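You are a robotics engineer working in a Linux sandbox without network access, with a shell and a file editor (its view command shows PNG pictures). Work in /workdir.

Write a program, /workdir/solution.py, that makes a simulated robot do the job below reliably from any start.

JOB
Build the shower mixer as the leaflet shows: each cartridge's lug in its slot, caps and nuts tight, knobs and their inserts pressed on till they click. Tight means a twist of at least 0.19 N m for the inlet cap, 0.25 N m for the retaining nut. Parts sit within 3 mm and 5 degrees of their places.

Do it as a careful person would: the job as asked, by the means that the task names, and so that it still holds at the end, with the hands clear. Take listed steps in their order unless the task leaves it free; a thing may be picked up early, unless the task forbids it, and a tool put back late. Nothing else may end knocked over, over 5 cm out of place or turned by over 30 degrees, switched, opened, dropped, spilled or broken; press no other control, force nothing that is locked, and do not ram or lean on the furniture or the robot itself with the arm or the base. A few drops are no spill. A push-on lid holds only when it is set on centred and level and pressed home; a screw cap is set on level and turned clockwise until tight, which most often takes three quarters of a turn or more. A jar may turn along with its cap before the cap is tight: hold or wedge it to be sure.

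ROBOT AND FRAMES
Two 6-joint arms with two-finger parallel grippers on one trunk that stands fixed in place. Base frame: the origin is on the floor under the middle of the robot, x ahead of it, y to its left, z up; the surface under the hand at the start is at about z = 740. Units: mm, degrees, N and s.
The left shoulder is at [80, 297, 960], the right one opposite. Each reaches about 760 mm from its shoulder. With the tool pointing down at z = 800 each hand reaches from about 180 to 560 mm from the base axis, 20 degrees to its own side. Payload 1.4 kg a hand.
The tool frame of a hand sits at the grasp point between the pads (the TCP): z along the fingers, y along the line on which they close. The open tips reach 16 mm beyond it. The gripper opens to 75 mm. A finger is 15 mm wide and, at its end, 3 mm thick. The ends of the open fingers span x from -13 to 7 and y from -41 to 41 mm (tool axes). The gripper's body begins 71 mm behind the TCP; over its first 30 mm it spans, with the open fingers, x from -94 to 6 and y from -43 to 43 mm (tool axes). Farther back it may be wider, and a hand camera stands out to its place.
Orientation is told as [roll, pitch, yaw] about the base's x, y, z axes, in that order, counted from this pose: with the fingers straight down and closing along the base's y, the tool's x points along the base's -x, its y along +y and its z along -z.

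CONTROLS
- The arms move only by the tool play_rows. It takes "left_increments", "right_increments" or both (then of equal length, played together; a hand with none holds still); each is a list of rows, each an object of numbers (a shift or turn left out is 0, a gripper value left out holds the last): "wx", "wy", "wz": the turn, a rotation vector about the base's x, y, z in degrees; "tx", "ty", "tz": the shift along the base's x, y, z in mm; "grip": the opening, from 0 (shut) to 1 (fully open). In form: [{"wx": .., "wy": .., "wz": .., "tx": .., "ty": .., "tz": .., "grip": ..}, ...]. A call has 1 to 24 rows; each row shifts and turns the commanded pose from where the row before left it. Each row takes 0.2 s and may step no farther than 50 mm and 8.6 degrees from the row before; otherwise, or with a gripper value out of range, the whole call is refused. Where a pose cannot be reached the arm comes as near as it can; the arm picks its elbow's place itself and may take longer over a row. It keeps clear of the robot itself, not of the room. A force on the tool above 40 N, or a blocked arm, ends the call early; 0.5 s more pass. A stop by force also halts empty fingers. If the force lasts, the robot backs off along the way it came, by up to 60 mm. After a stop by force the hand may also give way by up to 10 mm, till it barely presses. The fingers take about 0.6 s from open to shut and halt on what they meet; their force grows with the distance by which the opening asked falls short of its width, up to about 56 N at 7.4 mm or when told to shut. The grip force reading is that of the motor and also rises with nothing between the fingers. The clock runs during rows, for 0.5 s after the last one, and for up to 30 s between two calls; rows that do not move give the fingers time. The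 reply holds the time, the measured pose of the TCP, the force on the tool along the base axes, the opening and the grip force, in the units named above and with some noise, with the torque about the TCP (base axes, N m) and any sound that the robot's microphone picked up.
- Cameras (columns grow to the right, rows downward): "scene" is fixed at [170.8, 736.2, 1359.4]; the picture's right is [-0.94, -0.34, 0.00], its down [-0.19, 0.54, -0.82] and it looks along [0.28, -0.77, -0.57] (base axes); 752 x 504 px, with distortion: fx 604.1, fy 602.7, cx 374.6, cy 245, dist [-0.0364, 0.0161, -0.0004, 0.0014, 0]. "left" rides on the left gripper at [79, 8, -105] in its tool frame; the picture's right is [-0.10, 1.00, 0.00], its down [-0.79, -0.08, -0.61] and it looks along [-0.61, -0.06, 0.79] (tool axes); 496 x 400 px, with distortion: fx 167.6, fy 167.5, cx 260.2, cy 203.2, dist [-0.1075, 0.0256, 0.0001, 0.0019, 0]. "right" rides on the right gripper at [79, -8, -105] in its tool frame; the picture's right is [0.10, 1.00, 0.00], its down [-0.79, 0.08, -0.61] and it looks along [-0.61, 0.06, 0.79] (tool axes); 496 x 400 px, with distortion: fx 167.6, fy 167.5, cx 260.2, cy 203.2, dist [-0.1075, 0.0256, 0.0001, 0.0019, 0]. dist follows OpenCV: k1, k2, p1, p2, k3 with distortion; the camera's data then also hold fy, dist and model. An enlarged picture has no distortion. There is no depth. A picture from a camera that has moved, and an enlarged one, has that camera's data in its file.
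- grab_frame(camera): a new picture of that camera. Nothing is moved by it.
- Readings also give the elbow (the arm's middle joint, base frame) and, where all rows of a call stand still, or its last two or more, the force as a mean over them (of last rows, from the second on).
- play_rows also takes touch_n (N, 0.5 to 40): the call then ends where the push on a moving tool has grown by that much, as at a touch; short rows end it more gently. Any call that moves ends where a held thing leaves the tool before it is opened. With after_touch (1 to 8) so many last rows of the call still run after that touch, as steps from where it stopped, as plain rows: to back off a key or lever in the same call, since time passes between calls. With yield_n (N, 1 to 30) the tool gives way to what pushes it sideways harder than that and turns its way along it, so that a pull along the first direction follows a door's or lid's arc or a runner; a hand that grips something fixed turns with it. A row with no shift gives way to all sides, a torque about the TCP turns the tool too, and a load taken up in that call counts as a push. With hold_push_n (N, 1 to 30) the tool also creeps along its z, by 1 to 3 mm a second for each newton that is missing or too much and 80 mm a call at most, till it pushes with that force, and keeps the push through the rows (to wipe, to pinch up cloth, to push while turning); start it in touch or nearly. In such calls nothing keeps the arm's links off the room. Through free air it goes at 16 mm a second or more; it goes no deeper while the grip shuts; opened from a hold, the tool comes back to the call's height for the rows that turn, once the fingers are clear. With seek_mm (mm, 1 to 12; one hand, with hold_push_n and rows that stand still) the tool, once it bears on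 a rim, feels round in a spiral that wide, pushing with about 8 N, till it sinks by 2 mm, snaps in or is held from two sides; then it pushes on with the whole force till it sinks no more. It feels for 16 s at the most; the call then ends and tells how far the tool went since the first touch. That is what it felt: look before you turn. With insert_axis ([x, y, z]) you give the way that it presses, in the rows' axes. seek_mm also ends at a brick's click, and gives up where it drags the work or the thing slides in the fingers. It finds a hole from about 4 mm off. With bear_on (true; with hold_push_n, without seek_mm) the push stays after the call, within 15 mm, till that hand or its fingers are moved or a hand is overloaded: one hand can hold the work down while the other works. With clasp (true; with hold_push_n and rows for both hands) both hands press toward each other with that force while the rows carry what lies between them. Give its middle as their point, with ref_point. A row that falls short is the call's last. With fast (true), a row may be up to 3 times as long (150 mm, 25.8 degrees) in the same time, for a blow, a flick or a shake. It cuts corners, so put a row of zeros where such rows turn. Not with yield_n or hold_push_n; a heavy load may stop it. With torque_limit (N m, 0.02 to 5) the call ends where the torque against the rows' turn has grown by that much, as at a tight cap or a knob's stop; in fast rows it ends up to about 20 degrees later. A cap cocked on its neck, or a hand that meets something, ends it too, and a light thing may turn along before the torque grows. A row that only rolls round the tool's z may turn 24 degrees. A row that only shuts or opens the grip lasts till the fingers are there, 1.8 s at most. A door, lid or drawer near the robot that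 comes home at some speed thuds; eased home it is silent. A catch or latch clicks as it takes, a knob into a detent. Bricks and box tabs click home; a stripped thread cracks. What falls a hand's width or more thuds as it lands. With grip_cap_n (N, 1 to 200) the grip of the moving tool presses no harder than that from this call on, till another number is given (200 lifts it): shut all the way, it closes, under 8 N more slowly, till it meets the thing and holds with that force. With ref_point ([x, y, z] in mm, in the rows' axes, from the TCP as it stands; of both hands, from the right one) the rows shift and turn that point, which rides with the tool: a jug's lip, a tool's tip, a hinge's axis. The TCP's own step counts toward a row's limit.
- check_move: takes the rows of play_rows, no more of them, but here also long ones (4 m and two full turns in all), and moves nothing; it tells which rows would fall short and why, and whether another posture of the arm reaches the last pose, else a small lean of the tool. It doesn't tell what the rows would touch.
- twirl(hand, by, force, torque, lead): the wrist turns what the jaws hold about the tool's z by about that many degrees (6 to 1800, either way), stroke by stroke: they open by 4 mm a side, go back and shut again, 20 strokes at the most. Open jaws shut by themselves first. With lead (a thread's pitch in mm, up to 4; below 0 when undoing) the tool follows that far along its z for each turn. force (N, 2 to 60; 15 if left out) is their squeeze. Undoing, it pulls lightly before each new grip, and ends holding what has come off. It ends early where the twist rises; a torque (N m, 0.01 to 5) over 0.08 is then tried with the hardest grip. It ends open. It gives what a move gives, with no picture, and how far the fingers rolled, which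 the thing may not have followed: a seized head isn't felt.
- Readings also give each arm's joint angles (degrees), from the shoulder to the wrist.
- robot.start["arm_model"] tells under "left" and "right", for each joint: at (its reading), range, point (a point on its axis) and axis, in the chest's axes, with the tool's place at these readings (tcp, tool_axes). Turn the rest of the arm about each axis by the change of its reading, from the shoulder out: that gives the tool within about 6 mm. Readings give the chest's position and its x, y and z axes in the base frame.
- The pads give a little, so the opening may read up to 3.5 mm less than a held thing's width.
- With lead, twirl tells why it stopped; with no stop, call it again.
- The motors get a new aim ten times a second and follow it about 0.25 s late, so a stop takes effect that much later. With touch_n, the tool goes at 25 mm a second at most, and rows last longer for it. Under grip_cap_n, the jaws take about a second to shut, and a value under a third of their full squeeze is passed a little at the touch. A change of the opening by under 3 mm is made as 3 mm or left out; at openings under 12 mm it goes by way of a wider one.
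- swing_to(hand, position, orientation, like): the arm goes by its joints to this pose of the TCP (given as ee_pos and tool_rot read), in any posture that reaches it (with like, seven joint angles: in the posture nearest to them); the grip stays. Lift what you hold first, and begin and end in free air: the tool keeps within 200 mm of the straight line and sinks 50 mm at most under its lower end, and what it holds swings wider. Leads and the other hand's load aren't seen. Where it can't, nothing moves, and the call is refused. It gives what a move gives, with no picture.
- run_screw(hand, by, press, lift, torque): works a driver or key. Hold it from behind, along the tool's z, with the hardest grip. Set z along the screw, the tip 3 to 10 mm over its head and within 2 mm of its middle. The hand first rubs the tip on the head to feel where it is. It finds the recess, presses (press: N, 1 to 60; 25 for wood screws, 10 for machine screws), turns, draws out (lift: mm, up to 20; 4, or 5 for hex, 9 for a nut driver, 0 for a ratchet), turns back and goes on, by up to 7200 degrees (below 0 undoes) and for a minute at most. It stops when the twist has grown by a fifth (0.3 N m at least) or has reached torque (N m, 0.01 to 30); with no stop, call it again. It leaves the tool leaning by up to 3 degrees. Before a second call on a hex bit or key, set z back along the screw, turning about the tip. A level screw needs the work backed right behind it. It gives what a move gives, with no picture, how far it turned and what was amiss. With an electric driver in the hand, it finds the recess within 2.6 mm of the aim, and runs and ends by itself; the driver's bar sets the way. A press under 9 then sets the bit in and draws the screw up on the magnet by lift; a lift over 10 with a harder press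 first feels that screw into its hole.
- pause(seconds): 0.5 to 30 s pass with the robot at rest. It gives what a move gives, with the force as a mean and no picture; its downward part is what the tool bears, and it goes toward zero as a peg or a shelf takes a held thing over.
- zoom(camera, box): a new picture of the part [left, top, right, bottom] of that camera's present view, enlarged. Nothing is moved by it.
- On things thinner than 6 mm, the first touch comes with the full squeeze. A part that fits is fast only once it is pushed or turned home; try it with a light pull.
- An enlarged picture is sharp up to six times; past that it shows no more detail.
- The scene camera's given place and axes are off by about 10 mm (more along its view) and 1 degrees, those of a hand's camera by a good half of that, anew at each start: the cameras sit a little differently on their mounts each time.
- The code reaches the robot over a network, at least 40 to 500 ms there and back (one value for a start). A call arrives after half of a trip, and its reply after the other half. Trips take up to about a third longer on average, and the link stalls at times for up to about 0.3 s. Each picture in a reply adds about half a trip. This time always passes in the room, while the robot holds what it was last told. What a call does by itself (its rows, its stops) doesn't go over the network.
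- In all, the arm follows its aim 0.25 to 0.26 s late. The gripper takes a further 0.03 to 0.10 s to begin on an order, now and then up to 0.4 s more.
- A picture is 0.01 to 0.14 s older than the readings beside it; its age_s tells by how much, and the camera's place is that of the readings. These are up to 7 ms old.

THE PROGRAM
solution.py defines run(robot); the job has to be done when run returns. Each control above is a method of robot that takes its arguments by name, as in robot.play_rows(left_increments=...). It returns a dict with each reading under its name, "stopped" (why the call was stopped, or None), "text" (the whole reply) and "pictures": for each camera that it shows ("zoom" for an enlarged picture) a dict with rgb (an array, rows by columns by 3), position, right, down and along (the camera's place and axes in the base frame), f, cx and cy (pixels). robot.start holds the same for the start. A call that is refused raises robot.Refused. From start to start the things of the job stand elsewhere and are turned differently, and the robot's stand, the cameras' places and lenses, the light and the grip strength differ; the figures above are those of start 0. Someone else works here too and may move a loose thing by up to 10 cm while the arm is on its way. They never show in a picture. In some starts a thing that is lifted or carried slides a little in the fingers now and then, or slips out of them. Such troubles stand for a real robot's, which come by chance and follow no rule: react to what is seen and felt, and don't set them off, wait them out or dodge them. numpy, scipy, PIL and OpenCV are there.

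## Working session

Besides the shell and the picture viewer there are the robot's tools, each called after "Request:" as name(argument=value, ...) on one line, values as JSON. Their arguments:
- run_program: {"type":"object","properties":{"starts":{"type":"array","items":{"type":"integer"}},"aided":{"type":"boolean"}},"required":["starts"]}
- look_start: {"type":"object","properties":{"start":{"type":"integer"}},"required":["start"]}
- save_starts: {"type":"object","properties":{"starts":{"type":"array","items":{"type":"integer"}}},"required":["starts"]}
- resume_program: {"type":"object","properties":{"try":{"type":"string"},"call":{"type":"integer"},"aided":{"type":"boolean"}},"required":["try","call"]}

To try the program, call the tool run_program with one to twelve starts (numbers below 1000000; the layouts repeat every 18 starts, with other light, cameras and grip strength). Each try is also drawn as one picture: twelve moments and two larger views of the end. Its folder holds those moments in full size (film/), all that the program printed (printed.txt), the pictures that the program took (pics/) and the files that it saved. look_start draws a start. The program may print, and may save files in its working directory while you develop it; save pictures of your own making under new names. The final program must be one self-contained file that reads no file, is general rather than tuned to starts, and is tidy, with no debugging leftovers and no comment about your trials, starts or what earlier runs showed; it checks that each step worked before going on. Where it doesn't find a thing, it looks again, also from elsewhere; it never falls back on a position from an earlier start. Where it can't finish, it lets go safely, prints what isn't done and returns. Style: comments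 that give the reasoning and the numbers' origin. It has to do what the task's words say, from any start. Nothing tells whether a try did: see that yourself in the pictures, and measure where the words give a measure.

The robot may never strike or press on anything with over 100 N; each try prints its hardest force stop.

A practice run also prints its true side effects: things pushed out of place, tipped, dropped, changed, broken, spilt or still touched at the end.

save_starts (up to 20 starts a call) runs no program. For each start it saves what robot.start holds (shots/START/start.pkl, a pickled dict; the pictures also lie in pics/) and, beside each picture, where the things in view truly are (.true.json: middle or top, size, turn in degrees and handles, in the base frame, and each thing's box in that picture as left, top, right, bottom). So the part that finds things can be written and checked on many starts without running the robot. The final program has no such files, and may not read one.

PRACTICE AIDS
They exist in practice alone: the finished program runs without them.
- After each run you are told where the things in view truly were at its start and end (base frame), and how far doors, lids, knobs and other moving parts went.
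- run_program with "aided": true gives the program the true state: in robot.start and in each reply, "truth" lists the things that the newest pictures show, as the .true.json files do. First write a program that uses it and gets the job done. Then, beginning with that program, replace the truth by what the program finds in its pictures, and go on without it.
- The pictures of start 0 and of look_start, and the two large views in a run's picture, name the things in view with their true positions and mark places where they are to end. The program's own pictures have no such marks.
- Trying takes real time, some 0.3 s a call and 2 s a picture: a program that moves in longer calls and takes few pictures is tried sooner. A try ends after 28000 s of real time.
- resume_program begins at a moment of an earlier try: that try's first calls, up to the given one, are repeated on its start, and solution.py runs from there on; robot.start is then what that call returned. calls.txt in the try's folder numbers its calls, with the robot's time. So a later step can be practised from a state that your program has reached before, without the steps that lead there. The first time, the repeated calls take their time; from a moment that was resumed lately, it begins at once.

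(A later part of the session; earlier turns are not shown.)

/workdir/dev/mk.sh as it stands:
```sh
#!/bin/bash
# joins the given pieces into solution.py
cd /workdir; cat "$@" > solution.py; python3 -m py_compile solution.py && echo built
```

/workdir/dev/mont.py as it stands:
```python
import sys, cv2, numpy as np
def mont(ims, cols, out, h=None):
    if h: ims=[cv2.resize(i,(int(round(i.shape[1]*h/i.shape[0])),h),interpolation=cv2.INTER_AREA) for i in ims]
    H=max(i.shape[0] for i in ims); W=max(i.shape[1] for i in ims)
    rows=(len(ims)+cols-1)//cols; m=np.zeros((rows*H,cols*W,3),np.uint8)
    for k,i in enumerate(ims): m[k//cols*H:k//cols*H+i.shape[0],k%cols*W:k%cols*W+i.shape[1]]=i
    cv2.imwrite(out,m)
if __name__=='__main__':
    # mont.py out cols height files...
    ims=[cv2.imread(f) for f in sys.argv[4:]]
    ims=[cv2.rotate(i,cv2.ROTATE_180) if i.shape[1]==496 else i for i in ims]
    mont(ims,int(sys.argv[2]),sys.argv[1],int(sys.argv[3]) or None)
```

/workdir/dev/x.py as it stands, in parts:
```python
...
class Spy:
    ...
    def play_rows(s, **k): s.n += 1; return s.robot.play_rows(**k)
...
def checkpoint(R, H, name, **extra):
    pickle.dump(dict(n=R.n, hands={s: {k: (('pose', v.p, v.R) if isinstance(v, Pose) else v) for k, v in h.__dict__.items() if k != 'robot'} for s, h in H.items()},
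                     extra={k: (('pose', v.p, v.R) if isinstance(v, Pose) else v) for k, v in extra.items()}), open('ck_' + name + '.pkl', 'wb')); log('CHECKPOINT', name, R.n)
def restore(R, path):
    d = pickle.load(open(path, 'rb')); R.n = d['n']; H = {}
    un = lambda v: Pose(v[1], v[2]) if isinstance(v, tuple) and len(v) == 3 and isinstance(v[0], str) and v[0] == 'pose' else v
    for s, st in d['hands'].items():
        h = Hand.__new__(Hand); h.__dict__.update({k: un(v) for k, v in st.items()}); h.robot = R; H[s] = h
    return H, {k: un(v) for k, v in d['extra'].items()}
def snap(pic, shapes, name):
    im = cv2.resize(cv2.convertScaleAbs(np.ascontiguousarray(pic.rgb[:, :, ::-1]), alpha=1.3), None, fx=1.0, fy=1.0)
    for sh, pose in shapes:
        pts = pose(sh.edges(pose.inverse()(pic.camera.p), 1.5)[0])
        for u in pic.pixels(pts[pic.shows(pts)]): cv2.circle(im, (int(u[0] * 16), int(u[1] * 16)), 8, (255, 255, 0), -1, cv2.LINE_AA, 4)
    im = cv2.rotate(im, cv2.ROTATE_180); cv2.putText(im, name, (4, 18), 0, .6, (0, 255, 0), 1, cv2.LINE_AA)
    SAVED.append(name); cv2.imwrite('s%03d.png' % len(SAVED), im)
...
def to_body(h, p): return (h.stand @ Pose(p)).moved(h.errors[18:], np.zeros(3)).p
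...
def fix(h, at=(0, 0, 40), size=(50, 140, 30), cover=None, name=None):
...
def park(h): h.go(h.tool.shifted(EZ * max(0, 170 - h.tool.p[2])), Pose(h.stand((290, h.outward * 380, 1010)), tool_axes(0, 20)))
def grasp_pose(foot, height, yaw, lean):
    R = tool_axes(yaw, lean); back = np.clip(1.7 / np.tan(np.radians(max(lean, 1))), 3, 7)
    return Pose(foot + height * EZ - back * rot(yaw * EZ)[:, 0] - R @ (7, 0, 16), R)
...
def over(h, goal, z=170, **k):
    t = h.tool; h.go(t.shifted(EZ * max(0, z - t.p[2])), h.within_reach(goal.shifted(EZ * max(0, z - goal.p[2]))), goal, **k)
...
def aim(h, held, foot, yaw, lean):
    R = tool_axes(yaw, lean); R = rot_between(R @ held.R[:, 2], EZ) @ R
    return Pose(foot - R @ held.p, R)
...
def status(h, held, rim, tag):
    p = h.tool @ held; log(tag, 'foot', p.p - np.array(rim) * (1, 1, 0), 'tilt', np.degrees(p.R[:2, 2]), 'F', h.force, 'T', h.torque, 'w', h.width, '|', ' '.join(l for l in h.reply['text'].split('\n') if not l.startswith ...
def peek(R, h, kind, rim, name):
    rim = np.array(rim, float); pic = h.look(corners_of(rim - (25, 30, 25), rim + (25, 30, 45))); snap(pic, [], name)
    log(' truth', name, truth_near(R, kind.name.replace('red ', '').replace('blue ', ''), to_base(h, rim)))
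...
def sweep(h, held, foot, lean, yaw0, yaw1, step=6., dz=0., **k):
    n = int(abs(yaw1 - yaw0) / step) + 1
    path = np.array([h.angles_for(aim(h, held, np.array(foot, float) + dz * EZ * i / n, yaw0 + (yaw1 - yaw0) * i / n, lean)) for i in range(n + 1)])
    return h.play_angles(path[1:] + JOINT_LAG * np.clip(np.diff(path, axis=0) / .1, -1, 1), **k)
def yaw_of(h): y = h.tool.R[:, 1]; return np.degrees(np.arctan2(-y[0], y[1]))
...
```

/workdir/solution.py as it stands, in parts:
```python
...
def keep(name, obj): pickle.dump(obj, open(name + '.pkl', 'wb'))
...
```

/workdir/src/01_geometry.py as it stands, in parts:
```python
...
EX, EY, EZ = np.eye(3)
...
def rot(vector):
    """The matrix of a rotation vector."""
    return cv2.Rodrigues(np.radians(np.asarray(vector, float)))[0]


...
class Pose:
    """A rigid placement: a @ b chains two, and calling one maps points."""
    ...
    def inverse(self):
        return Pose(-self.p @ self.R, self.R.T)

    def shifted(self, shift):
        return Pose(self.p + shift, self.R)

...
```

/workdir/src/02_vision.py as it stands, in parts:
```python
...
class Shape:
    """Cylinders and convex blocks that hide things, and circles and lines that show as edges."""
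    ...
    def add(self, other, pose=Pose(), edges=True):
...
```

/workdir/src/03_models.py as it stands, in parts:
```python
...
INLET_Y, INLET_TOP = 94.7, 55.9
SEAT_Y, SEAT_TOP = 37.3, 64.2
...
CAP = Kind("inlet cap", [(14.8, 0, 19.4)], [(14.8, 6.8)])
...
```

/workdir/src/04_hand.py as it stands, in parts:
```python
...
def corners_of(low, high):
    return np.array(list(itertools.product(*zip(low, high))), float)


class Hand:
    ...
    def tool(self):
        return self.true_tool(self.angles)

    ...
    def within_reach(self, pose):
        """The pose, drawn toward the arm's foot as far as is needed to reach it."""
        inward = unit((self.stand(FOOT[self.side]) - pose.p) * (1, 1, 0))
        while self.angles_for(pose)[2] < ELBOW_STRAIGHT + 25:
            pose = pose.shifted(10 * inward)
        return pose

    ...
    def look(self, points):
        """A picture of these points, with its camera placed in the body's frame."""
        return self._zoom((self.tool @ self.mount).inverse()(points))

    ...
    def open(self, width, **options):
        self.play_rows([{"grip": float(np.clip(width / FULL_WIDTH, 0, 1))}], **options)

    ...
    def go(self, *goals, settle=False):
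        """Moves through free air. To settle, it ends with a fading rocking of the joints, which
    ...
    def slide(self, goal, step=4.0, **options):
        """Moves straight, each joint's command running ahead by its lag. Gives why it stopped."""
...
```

```bash
cd /workdir; cat src/05_survey.py dev/dbg.py dev/x.py dev/m3.py dev/show.sh dev/lib.py dev/c1.py
```

```text
# ---------------------------------------------------------------------------------------------
# Finding the body and the loose parts.
# ---------------------------------------------------------------------------------------------

def guess_body(picture):
    """The body's rough pose: a row of brass on a bare board, a red cap and a blue cap before it."""
    tints = picture.tints() - np.median(picture.tints(), axis=(0, 1))
    brass = np.clip(tints[..., 1] / 0.5, 0, 1)
    red = np.clip((tints[..., 0] - np.maximum(tints[..., 1], 0)) / 0.5, 0, 1)
    blue = np.clip(-tints[..., 0] / 0.5, 0, 1)
    brass, red, blue = (cv2.GaussianBlur(m, (0, 0), picture.f / 150) for m in (brass, red, blue))
    signs = [(brass, 1, [(0, y, 40) for y in np.linspace(-INLET_Y, INLET_Y, 11)]),
             (brass, -1, [(-40, y, 15) for y in (-60, 0, 60)] + [(0, -128, 15), (0, 128, 15)]),
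             (red, 0.7, [PIPE_CAP]), (blue, 0.7, [PIPE_CAP * (1, -1, 1)])]
    grid = np.mgrid[400:700:4, -300:300:4, 0:1].reshape(3, -1).T
    best = (-np.inf, None)
    # The readings are still uncorrected here, so the height is in doubt too.
    for yaw, height in itertools.product(range(-24, 25, 4), (-30, 0, 30)):
        pose = Pose(height * EZ, rot(yaw * EZ))
        score = sum(weight * picture.sample(image, picture.pixels(pose(points)[:, None] + grid)).mean(0)
                    for image, weight, points in signs)
        if score.max() > best[0]:
            best = (score.max(), pose.shifted(grid[score.argmax()]))
    score, pose = best
    ray = pose(30 * EZ) - picture.camera.p
    return score, pose.shifted(-ray * pose.p[2] / ray[2])


def find_body(hand):
    """Makes the body's frame the hand's frame. Tells whether the body was found."""
    picture = hand.look(corners_of((460, -240, 30), (620, 200, 30)))
    score, pose = guess_body(picture)
    if score < 0.7:
        return False
    hand.stand = pose.inverse() @ hand.stand
    body = body_shape()
    for tries in (5, 1):
        picture = hand.look(corners_of((-50, -150, 0), (50, 150, 60)))
        fit = hand.sight(picture, body, Pose(), 35 * EZ, tries=tries)
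        hand.learn(fit)
    log(score, pose.p, fit.support)
    return fit.support > 0.4




# ---- development hooks (never part of the final program)
import pickle, time
LOG = open('log.txt', 'w')
def log(*a):
    print(*[np.round(x, 2).tolist() if isinstance(x, (np.ndarray, float, np.floating)) else x for x in a], file=LOG, flush=True)
SAVED = []
def keep(name, obj): pickle.dump(obj, open(name + '.pkl', 'wb'))
# ---- experiment helpers
BODY = body_shape()
class Spy:
    def __init__(s, robot): s.robot, s.start, s.truth, s.n = robot, robot.start, {}, 0; s.note(robot.start)
    def note(s, r):
        if r.get('truth'): s.last = r['truth']
    def zoom(s, **k):
        s.n += 1; r = s.robot.zoom(**k); s.note(r); return r
    def play_rows(s, **k): s.n += 1; return s.robot.play_rows(**k)
    def pause(s, **k): s.n += 1; return s.robot.pause(**k)
def checkpoint(R, H, name, **extra):
    pickle.dump(dict(n=R.n, hands={s: {k: (('pose', v.p, v.R) if isinstance(v, Pose) else v) for k, v in h.__dict__.items() if k != 'robot'} for s, h in H.items()},
                     extra={k: (('pose', v.p, v.R) if isinstance(v, Pose) else v) for k, v in extra.items()}), open('ck_' + name + '.pkl', 'wb')); log('CHECKPOINT', name, R.n)
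def restore(R, path):
    d = pickle.load(open(path, 'rb')); R.n = d['n']; H = {}
    un = lambda v: Pose(v[1], v[2]) if isinstance(v, tuple) and len(v) == 3 and isinstance(v[0], str) and v[0] == 'pose' else v
    for s, st in d['hands'].items():
        h = Hand.__new__(Hand); h.__dict__.update({k: un(v) for k, v in st.items()}); h.robot = R; H[s] = h
    return H, {k: un(v) for k, v in d['extra'].items()}
def snap(pic, shapes, name):
    im = cv2.resize(cv2.convertScaleAbs(np.ascontiguousarray(pic.rgb[:, :, ::-1]), alpha=1.3), None, fx=1.0, fy=1.0)
    for sh, pose in shapes:
        pts = pose(sh.edges(pose.inverse()(pic.camera.p), 1.5)[0])
        for u in pic.pixels(pts[pic.shows(pts)]): cv2.circle(im, (int(u[0] * 16), int(u[1] * 16)), 8, (255, 255, 0), -1, cv2.LINE_AA, 4)
    im = cv2.rotate(im, cv2.ROTATE_180); cv2.putText(im, name, (4, 18), 0, .6, (0, 255, 0), 1, cv2.LINE_AA)
    SAVED.append(name); cv2.imwrite('s%03d.png' % len(SAVED), im)
def truth_near(R, name, p):
    c = [t for t in R.last if t['name'] == name]
    return min(c, key=lambda t: np.linalg.norm(np.array(t['centre'][:2]) - p[:2])) if c else None
def to_body(h, p): return (h.stand @ Pose(p)).moved(h.errors[18:], np.zeros(3)).p
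def to_base(h, p):
    S = h.stand.moved(h.errors[18:], np.zeros(3)); return S.inverse()(p)
def fix(h, at=(0, 0, 40), size=(50, 140, 30), cover=None, name=None):
    at = np.array(at, float); pic = h.look(corners_of(at - size, at + size)); fit = h.sight(pic, BODY, Pose(), at, cover=cover)
    if fit.support < .5:
        log('POOR', fit.support); h.doubt = h.doubt * 4
        pic = h.look(corners_of((-60, -160, 0), (60, 160, 70))); fit = h.sight(pic, BODY, Pose(), 35 * EZ, cover=cover, tries=5)
    if fit.support >= .5: h.learn(fit)
    log(' fix', fit.support, fit.count, fit.twist, 'sd', np.sqrt(np.diag(fit.covariance)))
    if name: snap(pic, [(BODY, Pose())], name)
    return pic
def setup(R, sides=('left', 'right')):
    hands = {s: Hand(R, s) for s in ('left', 'right')}
    for h in hands.values(): h.go(Pose((290, h.outward * 380, 270), tool_axes(0, 20)))
    for s in sides:
        h = hands[s]; o = h.outward
        h.go(Pose((255, o * 120, 265), tool_axes(-o * 8, 32))); h.find_camera(); h.open(75); find_body(h)
        h.go(h.within_reach(Pose((-150, o * 230, 230), tool_axes(-o * 15, 25)))); fix(h)
        h.go(h.within_reach(Pose((10, o * 110, 190), tool_axes(-o * 65, 35)))); fix(h)
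        log(h.errors); park(h)
    return hands
def park(h): h.go(h.tool.shifted(EZ * max(0, 170 - h.tool.p[2])), Pose(h.stand((290, h.outward * 380, 1010)), tool_axes(0, 20)))
def grasp_pose(foot, height, yaw, lean):
    R = tool_axes(yaw, lean); back = np.clip(1.7 / np.tan(np.radians(max(lean, 1))), 3, 7)
    return Pose(foot + height * EZ - back * rot(yaw * EZ)[:, 0] - R @ (7, 0, 16), R)
def heading(h, p):
    d = p - h.stand(FOOT[h.side]); return np.degrees(np.arctan2(d[1], d[0]))
def over(h, goal, z=170, **k):
    t = h.tool; h.go(t.shifted(EZ * max(0, z - t.p[2])), h.within_reach(goal.shifted(EZ * max(0, z - goal.p[2]))), goal, **k)
def pick(h, kind, base_xy, height, lean, yaw=None, force=30):
    foot = to_body(h, (*base_xy, 740)) * (1, 1, 0); yaw = heading(h, foot) if yaw is None else yaw
    h.open(min(75, 2 * kind.radius + 22))
    for k in range(3):
        over(h, grasp_pose(foot, 75 if k == 0 else max(kind.height, height) + 18, yaw, lean), z=170 if k == 0 else 0)
        h.look(corners_of(foot - (120, 120, 0), foot + (120, 120, 0)))
        t = truth_near(h.robot, kind.name.replace('red ', '').replace('blue ', ''), np.array(base_xy))
        new = to_body(h, (*t['centre'][:2], 740)) * (1, 1, 0) if t and np.linalg.norm(np.array(t['centre'][:2]) - base_xy) < 110 else foot
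        moved = np.linalg.norm(new - foot) > 3; foot = new
        if moved: log('MOVED', t)
        elif k: break
    pose = Pose(foot)
    for own in (10, 3):
        r = kind.radius + 2.5 * own
        pic = h.look(corners_of(pose.p - (r, r, 0), pose.p + (r, r, kind.height)))
        fit = h.sight(pic, kind.shape, pose, pose.p, spread_of((own, own, .1), .1), tries=3 if own > 5 else 1); assert fit.support > .4, fit.support; pose = h.learn(fit)
        log(' see', kind.name, fit.support, fit.twist, pose.p); pose = Pose(pose.p * (1, 1, 0))
        if own > 5: h.go(grasp_pose(pose.p, height + 10, yaw, lean), settle=True)
    snap(pic, [(kind.shape, pose)], 'see ' + kind.name)
    goal = grasp_pose(pose.p, height, yaw, lean); h.slide(goal); log(' down', goal.twist_to(h.tool))
    h.play_rows([{'grip': 0.0}], grip_cap_n=force); log(' shut', h.width, h.reply[h.side + '_gripper_force'])
    held = h.tool.inverse() @ pose; held.p[1] = 0
    h.slide(h.tool.shifted(40 * EZ), step=8)
    return in_hand(h, kind, held, 'held')
def in_hand(h, kind, held, name=None):
    r = kind.radius + 5
    pic = h._zoom(h.mount.inverse()(held(corners_of((-r, -r, -4), (r, r, kind.height + 4))))); pic.camera = h.mount
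    fit = Fit([pic], kind.shape, held, spread_of((1.5, .4, 1.5), (.7, 1.5, .7)), held(kind.height / 2 * EZ), gripper_shape(h.width + 1)).search().refine()
    log(' in hand', fit.support, fit.twist, h.width)
    if name: snap(pic, [(kind.shape, fit.pose), (gripper_shape(h.width), Pose())], name)
    return fit.pose
def aim(h, held, foot, yaw, lean):
    R = tool_axes(yaw, lean); R = rot_between(R @ held.R[:, 2], EZ) @ R
    return Pose(foot - R @ held.p, R)
def hover(h, kind, held, rim, lean, yaw=None, gap=7, off=(0, 0, 0)):
    rim = np.array(rim, float); yaw = heading(h, rim) if yaw is None else yaw
    over(h, aim(h, held, rim + 25 * EZ, yaw, lean))
    cover = lambda: Shape().add(kind.shape, h.tool @ held, edges=False)
    fix(h, rim - (10, np.sign(rim[1]) * 25, 20), (30, 70, 25), cover())
    for k in range(3):
        goal = aim(h, held, rim + gap * EZ + off, yaw, lean); h.go(goal, settle=True)
        fix(h, rim - (10, np.sign(rim[1]) * 15, 10), (25, 50, 25), cover(), 'hover' if k == 0 else None)
        e = (h.tool @ held).p - rim - off; log(' hover', e)
        if np.hypot(*e[:2]) < 1.2: break
    return lambda z: aim(h, held, rim * (1, 1, 0) + z * EZ + off, yaw, lean)
def status(h, held, rim, tag):
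    p = h.tool @ held; log(tag, 'foot', p.p - np.array(rim) * (1, 1, 0), 'tilt', np.degrees(p.R[:2, 2]), 'F', h.force, 'T', h.torque, 'w', h.width, '|', ' '.join(l for l in h.reply['text'].split('\n') if not l.startswith(('left', 'right', 'chest', 'time'))))
def peek(R, h, kind, rim, name):
    rim = np.array(rim, float); pic = h.look(corners_of(rim - (25, 30, 25), rim + (25, 30, 45))); snap(pic, [], name)
    log(' truth', name, truth_near(R, kind.name.replace('red ', '').replace('blue ', ''), to_base(h, rim)))
def turn_rows(h, axis_point, total, step=6., pitch=0.):
    """rows that turn the commanded pose about the true vertical through axis_point"""
    t0 = h.tool; n = int(abs(total) / step) + 1; q0 = h.angles
    path = np.array([h.angles_for(t0.moved(np.r_[0, 0, pitch * total * k / n / 360, 0, 0, total * k / n], np.array(axis_point, float))) for k in range(1, n + 1)])
    ways = np.diff(np.vstack([q0, path]), axis=0)
    return path + JOINT_LAG * np.clip(ways / .1, -1, 1)
def sweep(h, held, foot, lean, yaw0, yaw1, step=6., dz=0., **k):
    n = int(abs(yaw1 - yaw0) / step) + 1
    path = np.array([h.angles_for(aim(h, held, np.array(foot, float) + dz * EZ * i / n, yaw0 + (yaw1 - yaw0) * i / n, lean)) for i in range(n + 1)])
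    return h.play_angles(path[1:] + JOINT_LAG * np.clip(np.diff(path, axis=0) / .1, -1, 1), **k)
def yaw_of(h): y = h.tool.R[:, 1]; return np.degrees(np.arctan2(-y[0], y[1]))
def screw(R, h, kind, held, rim, lean, y0, y1, limit, strokes=8, width=50, more=()):
    rim = np.array(rim, float); z = (h.tool @ held).p[2]; total = 0
    for stroke in range(strokes):
        a = yaw_of(h); stop = sweep(h, held, rim * (1, 1, 0) + (z - (8 if stroke == 0 else 1)) * EZ, lean, a, y1, 5., rest=1, torque_limit=limit)
        total += a - yaw_of(h); status(h, held, rim, 'turn %.0f' % total); peek(R, h, kind, rim, 'turned'); z = (h.tool @ held).p[2]
        if stop: break
        h.slide(aim(h, held, rim * (1, 1, 0) + z * EZ, yaw_of(h), lean)); h.open(width)
        sweep(h, held, rim * (1, 1, 0) + z * EZ, lean, y1, y0, 7.5); status(h, held, rim, 'back'); h.play_rows([{'grip': 0.}]); status(h, held, rim, 'regrip')
    return z
def run(robot):
    R = Spy(robot); H, _ = restore(R, '/workdir/runs/019_start0/ck_filter.pkl'); h = H['left']; rim = (0, INLET_Y, INLET_TOP)
    held = pick(h, CAP, (370, -6), 7, 30, force=200)
    at = hover(h, CAP, held, rim, 30, yaw=25, gap=11)
    h.slide(at(INLET_TOP - 10), step=2); status(h, held, rim, 'slid'); peek(R, h, CAP, rim, 'slid')
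    z = screw(R, h, CAP, held, rim, 30, 25, -65, .3)
    checkpoint(R, H, 'capstop', held=held, z=z)
    for lim in (.3, .45, .6):
        a = yaw_of(h); sweep(h, held, np.array([0, INLET_Y, z]), 30, a, a - 20, 1., rest=2, torque_limit=lim); status(h, held, rim, 'more %.1f' % (a - yaw_of(h))); peek(R, h, CAP, rim, 'more')
#!/bin/bash
# prints the last run's log and makes a montage of its snapshots
cd /workdir; d=$(ls -d runs/* | tail -1); echo $d; grep -v -e "^ fix" $d/log.txt | cut -c1-${W:-330} | tail -${N:-100}
python3 - <<P
import glob,cv2,sys
sys.path.insert(0,'dev'); from mont import mont
f=sorted(glob.glob('$d/s[0-9]*.png'))[-${M:-18}:]
if f: mont([cv2.imread(x) for x in f],6,'tmp/a.png',260)
P
import sys, glob, pickle, time
sys.path.insert(0,'/workdir/dev'); from mont import mont
for _f in sorted(glob.glob('/workdir/src/0*.py')): exec(compile(open(_f).read(), _f, 'exec'))
np.set_printoptions(precision=2, suppress=True, linewidth=200)
def log(*a): print(*[np.round(x, 2).tolist() if isinstance(x, (np.ndarray, float, np.floating)) else x for x in a])
def pic_of(d): 
    p=Picture(d, Pose(*d['cam'])); p.d=d; return p
def draw(pic, pts=None, k=1.0, gain=1.25, col=(255,255,0), text=None):
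    im=cv2.resize(cv2.convertScaleAbs(np.ascontiguousarray(pic.rgb[:,:,::-1]),alpha=gain),None,fx=k,fy=k,interpolation=cv2.INTER_CUBIC)
    if pts is not None and len(pts):
        for u in pic.pixels(pts[pic.shows(pts)]): cv2.circle(im,(int(((u[0]+.5)*k-.5)*16),int(((u[1]+.5)*k-.5)*16)),9,col,-1,cv2.LINE_AA,4)
    im=cv2.rotate(im,cv2.ROTATE_180)
    if text: cv2.putText(im,text,(4,16),0,.5,(0,255,0),1,cv2.LINE_AA)
    return im
def run(robot):
    out = dict(truth={}, pics=[])
    zoom = robot.zoom
    class R:
        start = robot.start; play_rows = staticmethod(robot.play_rows)
        @staticmethod
        def zoom(**k):
            r = zoom(**k)
            for t in r['truth']: out['truth'][(t['name'], tuple(t['centre']))] = t
            return r
    hands = [Hand(R, s) for s in ('left', 'right')]
    def save(h, tag, pics):
        for p in pics: out['pics'].append(dict(rgb=p.rgb.astype(np.uint8), f=p.f, cx=p.centre[0], cy=p.centre[1], cam=(p.camera.p, p.camera.R), tool=(h.tool.p, h.tool.R), side=h.side, tag=tag, w=h.width, stand=(h.stand.p, h.stand.R), read=(h.reading.p, h.reading.R)))
    def view(h, tag, pose, tiles):
        if pose is not None: h.go(h.within_reach(pose))
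        p = h.look(corners_of((-50, -140, 0), (50, 140, 60))); fit = h.sight([p], body_shape()); h.learn(fit); log(h.side, tag, fit.support, fit.count, fit.twist)
        save(h, tag + 'body', [p]); save(h, tag, [h.look(corners_of((x0, h.outward * y0, 10), (x1, h.outward * y1, 10))) for x0, x1, y0, y1 in tiles])
    for h in hands: h.go(Pose((290, h.outward * 340, 270), tool_axes(0, 20)))
    for h in hands:
        o = h.outward
        h.go(Pose((255, o * 120, 265), tool_axes(-o * 8, 32)))
        log(h.side, h.find_camera(), h.given_mount.twist_to(h.mount)); h.open(75)
        log(find_body(h))
        view(h, 'A', None, [(-270, -90, -130, 130), (-270, -90, 130, 370), (-90, 140, -130, 130), (-90, 140, 130, 370)])
        view(h, 'B', Pose((-150, o * 230, 230), tool_axes(-o * 15, 25)), [(-200, -60, -60, 160), (-200, -60, 160, 370), (-60, 140, -60, 160), (-60, 140, 160, 370)])
        view(h, 'C', Pose((10, o * 110, 190), tool_axes(-o * 65, 35)), [(40, 130, -150, 150)])
        log(h.errors)
        h.go(Pose(h.stand((290, o * 380, 1010)), tool_axes(0, 20)))
    keep('data', out)
```

View /workdir/start0/pics/000_scene.png

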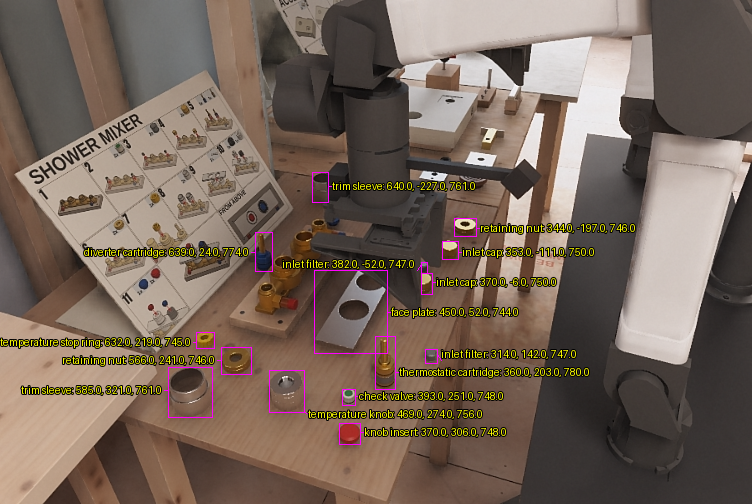

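```bash
cd /workdir; ls runs/020_start0 | head -40; cat runs/020_start0/log.txt | cut -c1-400 | tail -45; ls tmp | head -80
```

```text
calls.txt
ck_capstop.pkl
film
film.png
log.txt
pics
printed.txt
s001.png
s002.png
s003.png
s004.png
s005.png
s006.png
s007.png
s008.png
s009.png
s010.png
s011.png
s012.png
solution.py
 see inlet cap 0.66 [-8.83, -8.86, -0.66, -0.72, 0.17, -0.04] [-201.69, -50.34, -0.13]
 see inlet cap 0.65 [-1.27, -0.03, 0.93, -0.32, -0.36, -0.05] [-203.42, -49.8, 0.02]
 down [-0.65, 0.9, 0.61, 0.06, 0.25, 0.02]
 shut 28.7 56.1
 in hand 0.63 [-0.11, -0.2, 1.28, -0.16, -0.63, 0.09] 28.7
 fix 0.71 906 [-0.68, 2.56, 0.79, 0.2, 0.34, 0.37] sd [2.39, 2.38, 2.39, 0.49, 0.55, 0.5]
 fix 0.67 896 [-0.25, 0.31, 0.77, 0.11, -0.0, 0.13] sd [1.16, 1.16, 1.23, 0.35, 0.35, 0.36]
 hover [0.44, 0.82, 6.56]
slid foot [-0.29, -1.11, 53.5] tilt [0.34, -0.34] F [-1.0, 0.0, 6.6] T [-0.06, 0.19, -0.03] w 28.7 | 
 truth slid {'name': 'inlet cap', 'centre': [570.0, 134.0, 804.0], 'size': [30.0, 30.0, 20.0], 'yaw': -95.0, 'tilt': 0, 'foot_top_z': [794.0, 814.0]}
turn 90 foot [-0.39, 2.19, 53.58] tilt [-0.2, -0.57] F [-3.6, 1.4, 2.7] T [0.26, 0.04, 0.0] w 28.7 | 
 truth turned {'name': 'inlet cap', 'centre': [570.0, 134.0, 803.0], 'size': [30.0, 30.0, 20.0], 'yaw': 175.0, 'tilt': 0, 'foot_top_z': [793.0, 813.0]}
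back foot [1.64, -0.29, 56.32] tilt [-0.33, -0.09] F [-3.1, 1.1, 0.6] T [-0.01, 0.0, -0.03] w 49.7 | 
regrip foot [1.12, -0.53, 56.54] tilt [-0.26, -0.25] F [-1.9, 1.2, 1.3] T [-0.13, -0.03, 0.04] w 28.3 | 
turn 180 foot [0.62, 0.61, 56.93] tilt [-0.23, -0.45] F [-3.5, 0.4, -0.8] T [0.13, -0.37, 0.05] w 28.3 | 
 truth turned {'name': 'inlet cap', 'centre': [570.0, 134.0, 803.0], 'size': [30.0, 30.0, 20.0], 'yaw': 83.0, 'tilt': 0, 'foot_top_z': [793.0, 813.0]}
back foot [2.21, -0.73, 59.54] tilt [-0.43, -0.13] F [-0.7, 0.4, -0.1] T [-0.02, -0.03, -0.03] w 50.4 | 
regrip foot [1.68, 0.13, 59.49] tilt [-0.38, -0.5] F [-1.6, 1.2, 0.1] T [-0.04, -0.08, -0.02] w 28.3 | 
turn 271 foot [0.99, -0.26, 59.73] tilt [-0.47, -0.33] F [-2.7, 0.2, -0.5] T [0.13, -0.25, 0.04] w 28.3 | 
 truth turned {'name': 'inlet cap', 'centre': [570.0, 134.0, 803.0], 'size': [30.0, 30.0, 20.0], 'yaw': -8.0, 'tilt': 0, 'foot_top_z': [793.0, 813.0]}
back foot [1.77, -0.33, 62.15] tilt [-0.46, -0.04] F [-1.7, 0.6, -0.4] T [0.0, -0.03, 0.01] w 50.4 | 
regrip foot [1.35, -0.37, 61.97] tilt [-0.44, -0.14] F [-0.8, 0.3, 0.6] T [-0.06, 0.0, -0.01] w 28.3 | 
turn 362 foot [0.54, 0.17, 62.3] tilt [-0.16, -0.2] F [-3.6, 0.3, 0.4] T [0.06, -0.25, 0.03] w 28.3 | 
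 truth turned {'name': 'inlet cap', 'centre': [570.0, 134.0, 802.0], 'size': [30.0, 30.0, 20.0], 'yaw': -99.0, 'tilt': 0, 'foot_top_z': [792.0, 812.0]}
back foot [1.49, -0.56, 64.97] tilt [-0.43, -0.12] F [-2.4, 1.5, -0.6] T [0.0, 0.0, -0.01] w 50.4 | 
regrip foot [1.8, 0.0, 65.19] tilt [-0.5, -0.25] F [-1.1, 1.3, -0.8] T [-0.02, -0.01, 0.02] w 28.0 | 
turn 452 foot [8.54, -0.36, 74.05] tilt [-1.57, 1.17] F [-1.5, 0.6, 2.1] T [0.0, -0.02, 0.03] w 0.0 | stopped in row 20 (left hand): the held thing left the tool; the commanded pose is now the measured one
 truth turned {'name': 'inlet cap', 'centre': [570.0, 134.0, 802.0], 'size': [30.0, 30.0, 20.0], 'yaw': 172.0, 'tilt': 0, 'foot_top_z': [792.0, 812.0]}
CHECKPOINT capstop 122
more 20.0 foot [-0.46, -0.69, 73.68] tilt [-0.01, 0.05] F [-2.5, 0.6, 0.1] T [0.01, 0.01, 0.05] w 0.0 | 
 truth more {'name': 'inlet cap', 'centre': [570.0, 134.0, 802.0], 'size': [30.0, 30.0, 20.0], 'yaw': 172.0, 'tilt': 0, 'foot_top_z': [792.0, 812.0]}
more 19.4 foot [17.11, -7.53, 68.77] tilt [-5.74, 2.31] F [-7.6, 1.4, 1.4] T [-0.09, -0.31, -0.01] w 0.0 | 
 truth more {'name': 'inlet cap', 'centre': [570.0, 134.0, 802.0], 'size': [30.0, 30.0, 20.0], 'yaw': 172.0, 'tilt': 0, 'foot_top_z': [792.0, 812.0]}
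more 19.2 foot [7.13, -1.27, 68.71] tilt [-10.42, 2.37] F [-3.5, 0.1, -1.2] T [-0.07, -0.32, 0.0] w 0.0 | 
 truth more {'name': 'inlet cap', 'centre': [570.0, 134.0, 802.0], 'size': [30.0, 30.0, 20.0], 'yaw': 173.0, 'tilt': 0, 'foot_top_z': [792.0, 812.0]}
a.png
b.png
b0.pkl
m0.png
m1.png
m2.png
t1.py
t10.py
t11.py
t12.py
t2.py
t3.py
t4.py
t5.py
t6.py
t7.py
t8.py
t9.py
u1.py
```

```bash
cd /workdir; cat > dev/m4.py <<'E'
def run(robot):
    R = Spy(robot); H, X = restore(R, '/workdir/runs/020_start0/ck_capstop.pkl'); h = H['left']; rim = np.array((0, INLET_Y, INLET_TOP))
    h.open(55)
    held = grasp_pose(np.zeros(3), 8, 0, 30).inverse()
    foot = rim * (1, 1, 0) + 52 * EZ
    h.go(aim(h, held, foot + 25 * EZ, 25, 30)); fix(h, rim - (10, 25, 20), (30, 70, 25), Shape().add(CAP.shape, Pose(foot), edges=False))
    h.go(aim(h, held, foot + 8 * EZ, 25, 30), settle=True); h.slide(aim(h, held, foot, 25, 30))
    total = 0
    for stroke in range(8):
        h.play_rows([{'grip': 0.}], grip_cap_n=200); status(h, held, rim, 'regrip')
        a = yaw_of(h); stop = sweep(h, held, foot - EZ, 30, a, -65, 4., rest=2, torque_limit=.25)
        total += a - yaw_of(h); status(h, held, rim, 'turn %.0f' % total); peek(R, h, CAP, rim, 'turned')
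        if stop: break
        h.open(50); sweep(h, held, foot, 30, -65, 25, 7.5)
    checkpoint(R, H, 'capstop2', held=held)
    for lim in (.25, .35, .45, .6, .8):
        a = yaw_of(h); sweep(h, held, foot - EZ, 30, a, a - 15, 1., rest=2, torque_limit=lim); status(h, held, rim, 'more %.1f' % (a - yaw_of(h))); peek(R, h, CAP, rim, 'more')
E
dev/mk.sh src/0[1-5]*.py dev/dbg.py dev/x.py dev/m4.py
```

```text
built
```

Request:
resume_program(try="020_start0", call=122, aided=true)

```text
start 0: the program ran to its end; ended at 284 s after 54 calls; force stops 0; side effects: shower cap1 is still touched; picture: runs/021_start0/film.png
truly, at the start (base frame, mm): check valve middle [393.0, 251.0, 748.0], turned -77.0 degrees; inlet filter middle [314.0, 142.0, 747.0], turned 10.0 degrees; check valve middle [501.0, -183.0, 748.0], turned 107.0 degrees; inlet filter middle [382.0, -52.0, 747.0], turned -11.0 degrees; thermostatic cartridge middle [360.0, 203.0, 780.0], turned -5.0 degrees; trim sleeve middle [585.0, 321.0, 761.0], turned -146.0 degrees; diverter cartridge middle [639.0, 24.0, 774.0], turned 0.0 degrees; trim sleeve middle [640.0, -227.0, 761.0], turned -32.0 degrees; temperature stop ring middle [632.0, 219.0, 745.0], turned 90.0 degrees; face plate middle [450.0, 52.0, 744.0], turned 90.0 degrees; inlet cap middle [353.0, -111.0, 750.0], turned -145.0 degrees; inlet cap middle [370.0, -6.0, 750.0], turned -165.0 degrees; retaining nut middle [566.0, 241.0, 746.0], turned -91.0 degrees; temperature knob middle [469.0, 274.0, 756.0], turned 125.0 degrees; knob insert middle [370.0, 306.0, 748.0], turned 172.0 degrees; retaining nut middle [344.0, -197.0, 746.0], turned 71.0 degrees
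truly, at the end (base frame, mm): inlet filter middle [571.0, 134.0, 788.0], turned 16.0 degrees; check valve middle [501.0, -183.0, 748.0], turned 107.0 degrees; inlet filter middle [382.0, -52.0, 747.0], turned -11.0 degrees; thermostatic cartridge middle [360.0, 203.0, 780.0], turned -5.0 degrees; trim sleeve middle [585.0, 321.0, 761.0], turned -146.0 degrees; diverter cartridge middle [639.0, 24.0, 774.0], turned 0.0 degrees; trim sleeve middle [640.0, -227.0, 761.0], turned -32.0 degrees; temperature stop ring middle [632.0, 219.0, 745.0], turned 90.0 degrees; face plate middle [450.0, 52.0, 744.0], turned 90.0 degrees; inlet cap middle [353.0, -111.0, 750.0], turned -145.0 degrees; inlet cap middle [570.0, 134.0, 799.0], turned -93.0 degrees; retaining nut middle [566.0, 241.0, 746.0], turned -91.0 degrees; temperature knob middle [469.0, 274.0, 756.0], turned 125.0 degrees; knob insert middle [370.0, 306.0, 748.0], turned 172.0 degrees; retaining nut middle [344.0, -197.0, 746.0], turned 71.0 degrees; flow knob middle [420.0, -181.0, 753.0], turned 42.0 degrees
```

```bash
cd /workdir; dev/show.sh
```

```text
runs/021_start0
regrip foot [0.12, 1.06, 52.3] tilt [-0.12, -0.63] F [-0.7, 1.0, 0.7] T [0.01, 0.0, 0.04] w 28.3 | 
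turn 90 foot [0.45, 1.9, 51.72] tilt [-0.43, -0.8] F [-3.9, -1.0, -0.2] T [0.26, -0.31, 0.05] w 28.3 | 
 truth turned {'name': 'inlet cap', 'centre': [570.0, 134.0, 802.0], 'size': [30.0, 30.0, 20.0], 'yaw': 81.0, 'tilt': 0, 'foot_top_z': [791.0, 812.0]}
regrip foot [0.36, 0.4, 53.06] tilt [-0.19, -0.28] F [-0.4, 0.2, 0.0] T [0.01, 0.04, -0.04] w 28.3 | 
turn 180 foot [0.38, 1.63, 52.57] tilt [-0.13, -0.67] F [-3.0, 1.1, 0.8] T [0.13, -0.17, -0.04] w 28.3 | 
 truth turned {'name': 'inlet cap', 'centre': [570.0, 134.0, 801.0], 'size': [30.0, 30.0, 20.0], 'yaw': -9.0, 'tilt': 0, 'foot_top_z': [791.0, 811.0]}
regrip foot [-0.11, 0.54, 53.16] tilt [-0.1, -0.72] F [-2.0, 2.1, -0.1] T [-0.02, -0.02, 0.0] w 28.3 | 
turn 271 foot [0.15, 2.08, 52.74] tilt [-0.43, -0.79] F [-3.1, 0.1, 0.7] T [0.17, -0.4, 0.02] w 28.3 | 
 truth turned {'name': 'inlet cap', 'centre': [570.0, 134.0, 801.0], 'size': [30.0, 30.0, 20.0], 'yaw': -99.0, 'tilt': 0, 'foot_top_z': [791.0, 811.0]}
regrip foot [0.32, 0.46, 52.75] tilt [-0.14, -0.16] F [-1.0, 0.7, -0.5] T [-0.1, 0.03, -0.04] w 28.3 | 
turn 361 foot [0.55, 1.45, 52.24] tilt [-0.27, -0.51] F [-2.8, 0.9, 0.3] T [0.13, -0.36, 0.01] w 28.3 | 
 truth turned {'name': 'inlet cap', 'centre': [570.0, 134.0, 800.0], 'size': [30.0, 30.0, 20.0], 'yaw': 170.0, 'tilt': 0, 'foot_top_z': [790.0, 810.0]}
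regrip foot [-0.31, 0.18, 53.13] tilt [-0.27, -0.61] F [-0.8, 1.1, 0.7] T [-0.04, -0.01, -0.01] w 28.3 | 
turn 451 foot [0.06, 2.49, 52.66] tilt [-0.24, -0.61] F [-2.6, -1.2, 0.0] T [0.13, -0.15, 0.0] w 28.3 | 
 truth turned {'name': 'inlet cap', 'centre': [570.0, 134.0, 800.0], 'size': [30.0, 30.0, 20.0], 'yaw': 80.0, 'tilt': 0, 'foot_top_z': [790.0, 810.0]}
regrip foot [0.64, 0.6, 52.28] tilt [-0.2, -0.48] F [-0.6, 0.5, 1.5] T [0.02, 0.05, -0.04] w 28.3 | 
turn 541 foot [0.55, 1.48, 51.91] tilt [-0.36, -0.56] F [-3.5, 0.9, -0.4] T [0.1, -0.27, 0.04] w 28.3 | 
 truth turned {'name': 'inlet cap', 'centre': [570.0, 134.0, 800.0], 'size': [30.0, 30.0, 20.0], 'yaw': -10.0, 'tilt': 0, 'foot_top_z': [790.0, 810.0]}
regrip foot [-0.86, 0.04, 51.41] tilt [-0.26, -0.13] F [-1.8, 2.3, -0.8] T [0.01, 0.03, -0.03] w 28.3 | 
turn 614 foot [0.44, 2.25, 52.02] tilt [-0.03, -0.68] F [1.0, 0.4, 2.4] T [0.0, -0.07, -0.23] w 28.3 | stopped in row 20 (left hand): the torque grew by the amount asked; the commanded pose is now the measured one
 truth turned {'name': 'inlet cap', 'centre': [570.0, 134.0, 799.0], 'size': [30.0, 30.0, 20.0], 'yaw': -82.0, 'tilt': 0, 'foot_top_z': [789.0, 809.0]}
CHECKPOINT capstop2 166
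more 0.2 foot [0.27, 2.3, 51.91] tilt [-0.09, -0.6] F [0.0, -0.9, 0.3] T [0.1, -0.1, 0.02] w 28.3 | stopped in row 4 (left hand): the torque grew by the amount asked; the commanded pose is now the measured one
 truth more {'name': 'inlet cap', 'centre': [570.0, 134.0, 799.0], 'size': [30.0, 30.0, 20.0], 'yaw': -82.0, 'tilt': 0, 'foot_top_z': [789.0, 809.0]}
more 1.2 foot [0.34, 2.49, 51.86] tilt [0.07, -0.7] F [-0.8, 0.2, 1.4] T [0.04, -0.16, -0.04] w 28.3 | stopped in row 4 (left hand): the torque grew by the amount asked; the commanded pose is now the measured one
 truth more {'name': 'inlet cap', 'centre': [570.0, 134.0, 799.0], 'size': [30.0, 30.0, 20.0], 'yaw': -83.0, 'tilt': 0, 'foot_top_z': [789.0, 809.0]}
more 5.1 foot [0.14, 2.43, 51.79] tilt [0.18, -0.86] F [0.2, -0.3, 0.7] T [0.06, -0.12, -0.03] w 28.3 | stopped in row 8 (left hand): the torque grew by the amount asked; the commanded pose is now the measured one
 truth more {'name': 'inlet cap', 'centre': [570.0, 134.0, 799.0], 'size': [30.0, 30.0, 20.0], 'yaw': -88.0, 'tilt': 0, 'foot_top_z': [789.0, 809.0]}
more 6.7 foot [-0.04, 2.4, 51.81] tilt [0.52, -0.72] F [-0.1, 0.6, 0.7] T [0.01, -0.05, -0.06] w 28.3 | stopped in row 10 (left hand): the torque grew by the amount asked; the commanded pose is now the measured one
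 truth more {'name': 'inlet cap', 'centre': [570.0, 134.0, 799.0], 'size': [30.0, 30.0, 20.0], 'yaw': -93.0, 'tilt': 0, 'foot_top_z': [789.0, 809.0]}
more 12.8 foot [-1.03, 3.28, 51.1] tilt [0.94, -0.8] F [-1.4, -0.6, 0.8] T [0.16, -0.15, 0.44] w 28.7 | 
 truth more {'name': 'inlet cap', 'centre': [570.0, 134.0, 799.0], 'size': [30.0, 30.0, 20.0], 'yaw': -93.0, 'tilt': 0, 'foot_top_z': [789.0, 809.0]}
```

```bash
cd /workdir
ls shots/0 shots/0/pics; python3 - <<'E'
import json,glob
for s in range(18):
    T={}
    for f in glob.glob(f'shots/{s}/pics/*.true.json'):
        d=json.load(open(f)); 
        for t in (d if isinstance(d,list) else d.get('things',d)):
            T[(t['name'],tuple(t['centre']))]=t
    print(s, [(k[0][:6],k[1][:2],t['yaw']) for k,t in T.items() if 'cartr' in k[0] or 'ring' in k[0] or 'plate' in k[0]])
E
```

```text
shots/0:
pics
start.pkl

shots/0/pics:
000_left.json
000_left.png
000_left.true.json
000_right.json
000_right.png
000_right.true.json
000_scene.json
000_scene.png
000_scene.true.json
0 [('thermo', (360.0, 203.0), -5.0), ('divert', (639.0, 24.0), 0.0), ('temper', (632.0, 219.0), 90.0), ('face p', (450.0, 52.0), 90.0)]
1 [('thermo', (617.0, 290.0), 101.0), ('divert', (349.0, -132.0), 76.0), ('temper', (316.0, 4.0), -165.0), ('face p', (417.0, 5.0), -90.0)]
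2 [('thermo', (395.0, 220.0), 21.0), ('divert', (637.0, -74.0), 73.0), ('temper', (384.0, 340.0), -174.0), ('face p', (453.0, 51.0), -87.0)]
3 [('thermo', (494.0, 44.0), 130.0), ('divert', (677.0, -209.0), -166.0), ('temper', (622.0, 216.0), 93.0), ('face p', (412.0, 40.0), -82.0)]
4 [('thermo', (640.0, 27.0), -5.0), ('divert', (387.0, -113.0), 34.0), ('temper', (428.0, 334.0), -56.0), ('face p', (444.0, 71.0), -89.0)]
5 [('thermo', (482.0, 48.0), -83.0), ('divert', (362.0, -207.0), -5.0), ('temper', (407.0, 207.0), -89.0), ('face p', (441.0, -131.0), -85.0)]
6 [('thermo', (453.0, 311.0), 60.0), ('divert', (584.0, 211.0), 4.0), ('temper', (310.0, 118.0), -141.0), ('face p', (400.0, 90.0), -90.0)]
7 [('thermo', (388.0, 207.0), -49.0), ('divert', (423.0, -130.0), -119.0), ('temper', (470.0, 142.0), 33.0), ('face p', (392.0, 40.0), -92.0)]
8 [('thermo', (585.0, 14.0), 175.0), ('divert', (580.0, -159.0), 145.0), ('temper', (322.0, 192.0), 51.0), ('face p', (363.0, -6.0), -101.0)]
9 [('thermo', (364.0, 227.0), 118.0), ('divert', (592.0, -52.0), 140.0), ('temper', (554.0, 165.0), -124.0), ('face p', (400.0, -10.0), -90.0)]
10 [('thermo', (527.0, 89.0), 82.0), ('divert', (555.0, -313.0), 147.0), ('temper', (350.0, -77.0), -91.0), ('face p', (452.0, -85.0), -93.0)]
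11 [('thermo', (429.0, 295.0), -151.0), ('divert', (607.0, -182.0), 57.0), ('temper', (284.0, 232.0), 15.0), ('face p', (400.0, 28.0), -90.0)]
12 [('thermo', (370.0, -132.0), -162.0), ('divert', (670.0, -420.0), 111.0), ('temper', (701.0, 124.0), -76.0), ('face p', (450.0, -160.0), -90.0)]
13 [('thermo', (451.0, 326.0), 75.0), ('divert', (351.0, -213.0), 59.0), ('temper', (428.0, 259.0), 95.0), ('face p', (443.0, 89.0), -95.0)]
14 [('thermo', (297.0, 222.0), -127.0), ('divert', (419.0, -299.0), 151.0), ('temper', (658.0, 214.0), 74.0), ('face p', (402.0, -58.0), -93.0)]
15 [('thermo', (432.0, 267.0), 172.0), ('divert', (548.0, -114.0), -116.0), ('temper', (596.0, 140.0), 92.0), ('face p', (411.0, 33.0), 97.0)]
16 [('thermo', (296.0, 220.0), -81.0), ('divert', (584.0, 3.0), -146.0), ('temper', (437.0, 183.0), 91.0), ('face p', (384.0, 7.0), 87.0)]
17 [('thermo', (366.0, 223.0), 69.0), ('divert', (598.0, -46.0), 169.0), ('temper', (417.0, 161.0), -69.0), ('face p', (403.0, -11.0), -83.0)]
```

```bash
cd /workdir; cat > dev/m5.py <<'E'
def shots(h, p, r, top, name):
    pic = h.look(corners_of(p - (r, r, 0), p + (r, r, top))); snap(pic, [], name)
    SHOTS.append(dict(rgb=pic.rgb.astype(np.uint8), f=pic.f, cx=pic.centre[0], cy=pic.centre[1], cam=(pic.camera.p, pic.camera.R), name=name, truth=h.robot.last)); keep('shots', SHOTS); return pic
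SHOTS = []
def run(robot):
    R = Spy(robot); H, X = restore(R, '/workdir/runs/021_start0/ck_capstop2.pkl'); h = H['left']
    h.open(60); h.slide(h.tool.shifted(40 * EZ), step=8)
    seat = np.array((0, SEAT_Y, SEAT_TOP))
    over(h, grasp_pose(seat, 45, -30, 30)); fix(h); shots(h, seat - 15 * EZ, 22, 20, 'seat')
    over(h, grasp_pose(seat, 45, 10, 30)); fix(h); shots(h, seat - 15 * EZ, 22, 20, 'seat')
    foot = to_body(h, (360, 203, 740)) * (1, 1, 0)
    for yaw in (30, -20, -70):
        over(h, grasp_pose(foot - 20 * rot(yaw * EZ)[:, 0], 95, yaw, 30)); shots(h, foot, 22, 85, 'thermo %d' % yaw)
    foot = to_body(h, (632, 219, 740)) * (1, 1, 0)
    over(h, grasp_pose(foot, 35, 0, 35)); shots(h, foot, 22, 15, 'ring')
    foot = to_body(h, (469, 274, 740)) * (1, 1, 0)
    over(h, grasp_pose(foot, 55, 0, 20)); shots(h, foot, 28, 35, 'knob')
    foot = to_body(h, (566, 241, 740)) * (1, 1, 0)
    over(h, grasp_pose(foot, 35, 0, 30)); shots(h, foot, 28, 15, 'nut')
    foot = to_body(h, (639, 24, 740)) * (1, 1, 0)
    over(h, h.within_reach(grasp_pose(foot, 95, -40, 40))); shots(h, foot, 22, 70, 'div')
    park(h); checkpoint(R, H, 'capdone')
E
dev/mk.sh src/0[1-5]*.py dev/dbg.py dev/x.py dev/m5.py
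```

```text
built
```

Request:
resume_program(try="021_start0", call=166, aided=true)

```text
start 0: the program ran to its end; ended at 304 s after 23 calls; force stops 0; side effects: none; picture: runs/022_start0/film.png
truly, at the start (base frame, mm): check valve middle [393.0, 251.0, 748.0], turned -77.0 degrees; inlet filter middle [314.0, 142.0, 747.0], turned 10.0 degrees; check valve middle [501.0, -183.0, 748.0], turned 107.0 degrees; inlet filter middle [382.0, -52.0, 747.0], turned -11.0 degrees; thermostatic cartridge middle [360.0, 203.0, 780.0], turned -5.0 degrees; trim sleeve middle [585.0, 321.0, 761.0], turned -146.0 degrees; diverter cartridge middle [639.0, 24.0, 774.0], turned 0.0 degrees; trim sleeve middle [640.0, -227.0, 761.0], turned -32.0 degrees; temperature stop ring middle [632.0, 219.0, 745.0], turned 90.0 degrees; face plate middle [450.0, 52.0, 744.0], turned 90.0 degrees; inlet cap middle [353.0, -111.0, 750.0], turned -145.0 degrees; inlet cap middle [370.0, -6.0, 750.0], turned -165.0 degrees; retaining nut middle [566.0, 241.0, 746.0], turned -91.0 degrees; temperature knob middle [469.0, 274.0, 756.0], turned 125.0 degrees; knob insert middle [370.0, 306.0, 748.0], turned 172.0 degrees; retaining nut middle [344.0, -197.0, 746.0], turned 71.0 degrees
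truly, at the end (base frame, mm): check valve middle [501.0, -183.0, 748.0], turned 107.0 degrees; inlet filter middle [382.0, -52.0, 747.0], turned -11.0 degrees; thermostatic cartridge middle [360.0, 203.0, 780.0], turned -5.0 degrees; trim sleeve middle [585.0, 321.0, 761.0], turned -146.0 degrees; diverter cartridge middle [639.0, 24.0, 774.0], turned 0.0 degrees; trim sleeve middle [640.0, -227.0, 761.0], turned -32.0 degrees; temperature stop ring middle [632.0, 219.0, 745.0], turned 90.0 degrees; face plate middle [450.0, 52.0, 744.0], turned 90.0 degrees; inlet cap middle [353.0, -111.0, 750.0], turned -145.0 degrees; inlet cap middle [570.0, 134.0, 799.0], turned -82.0 degrees; retaining nut middle [566.0, 241.0, 746.0], turned -91.0 degrees; temperature knob middle [469.0, 274.0, 756.0], turned 125.0 degrees; knob insert middle [370.0, 306.0, 748.0], turned 172.0 degrees; retaining nut middle [344.0, -197.0, 746.0], turned 71.0 degrees; flow knob middle [420.0, -181.0, 753.0], turned 42.0 degrees; knob insert middle [582.0, -137.0, 748.0], turned 130.0 degrees
```

```bash
cd /workdir; dev/show.sh; python3 dev/mont.py tmp/a.png 3 480 runs/022_start0/s0*.png
```

```text
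runs/022_start0
CHECKPOINT capdone 189
```

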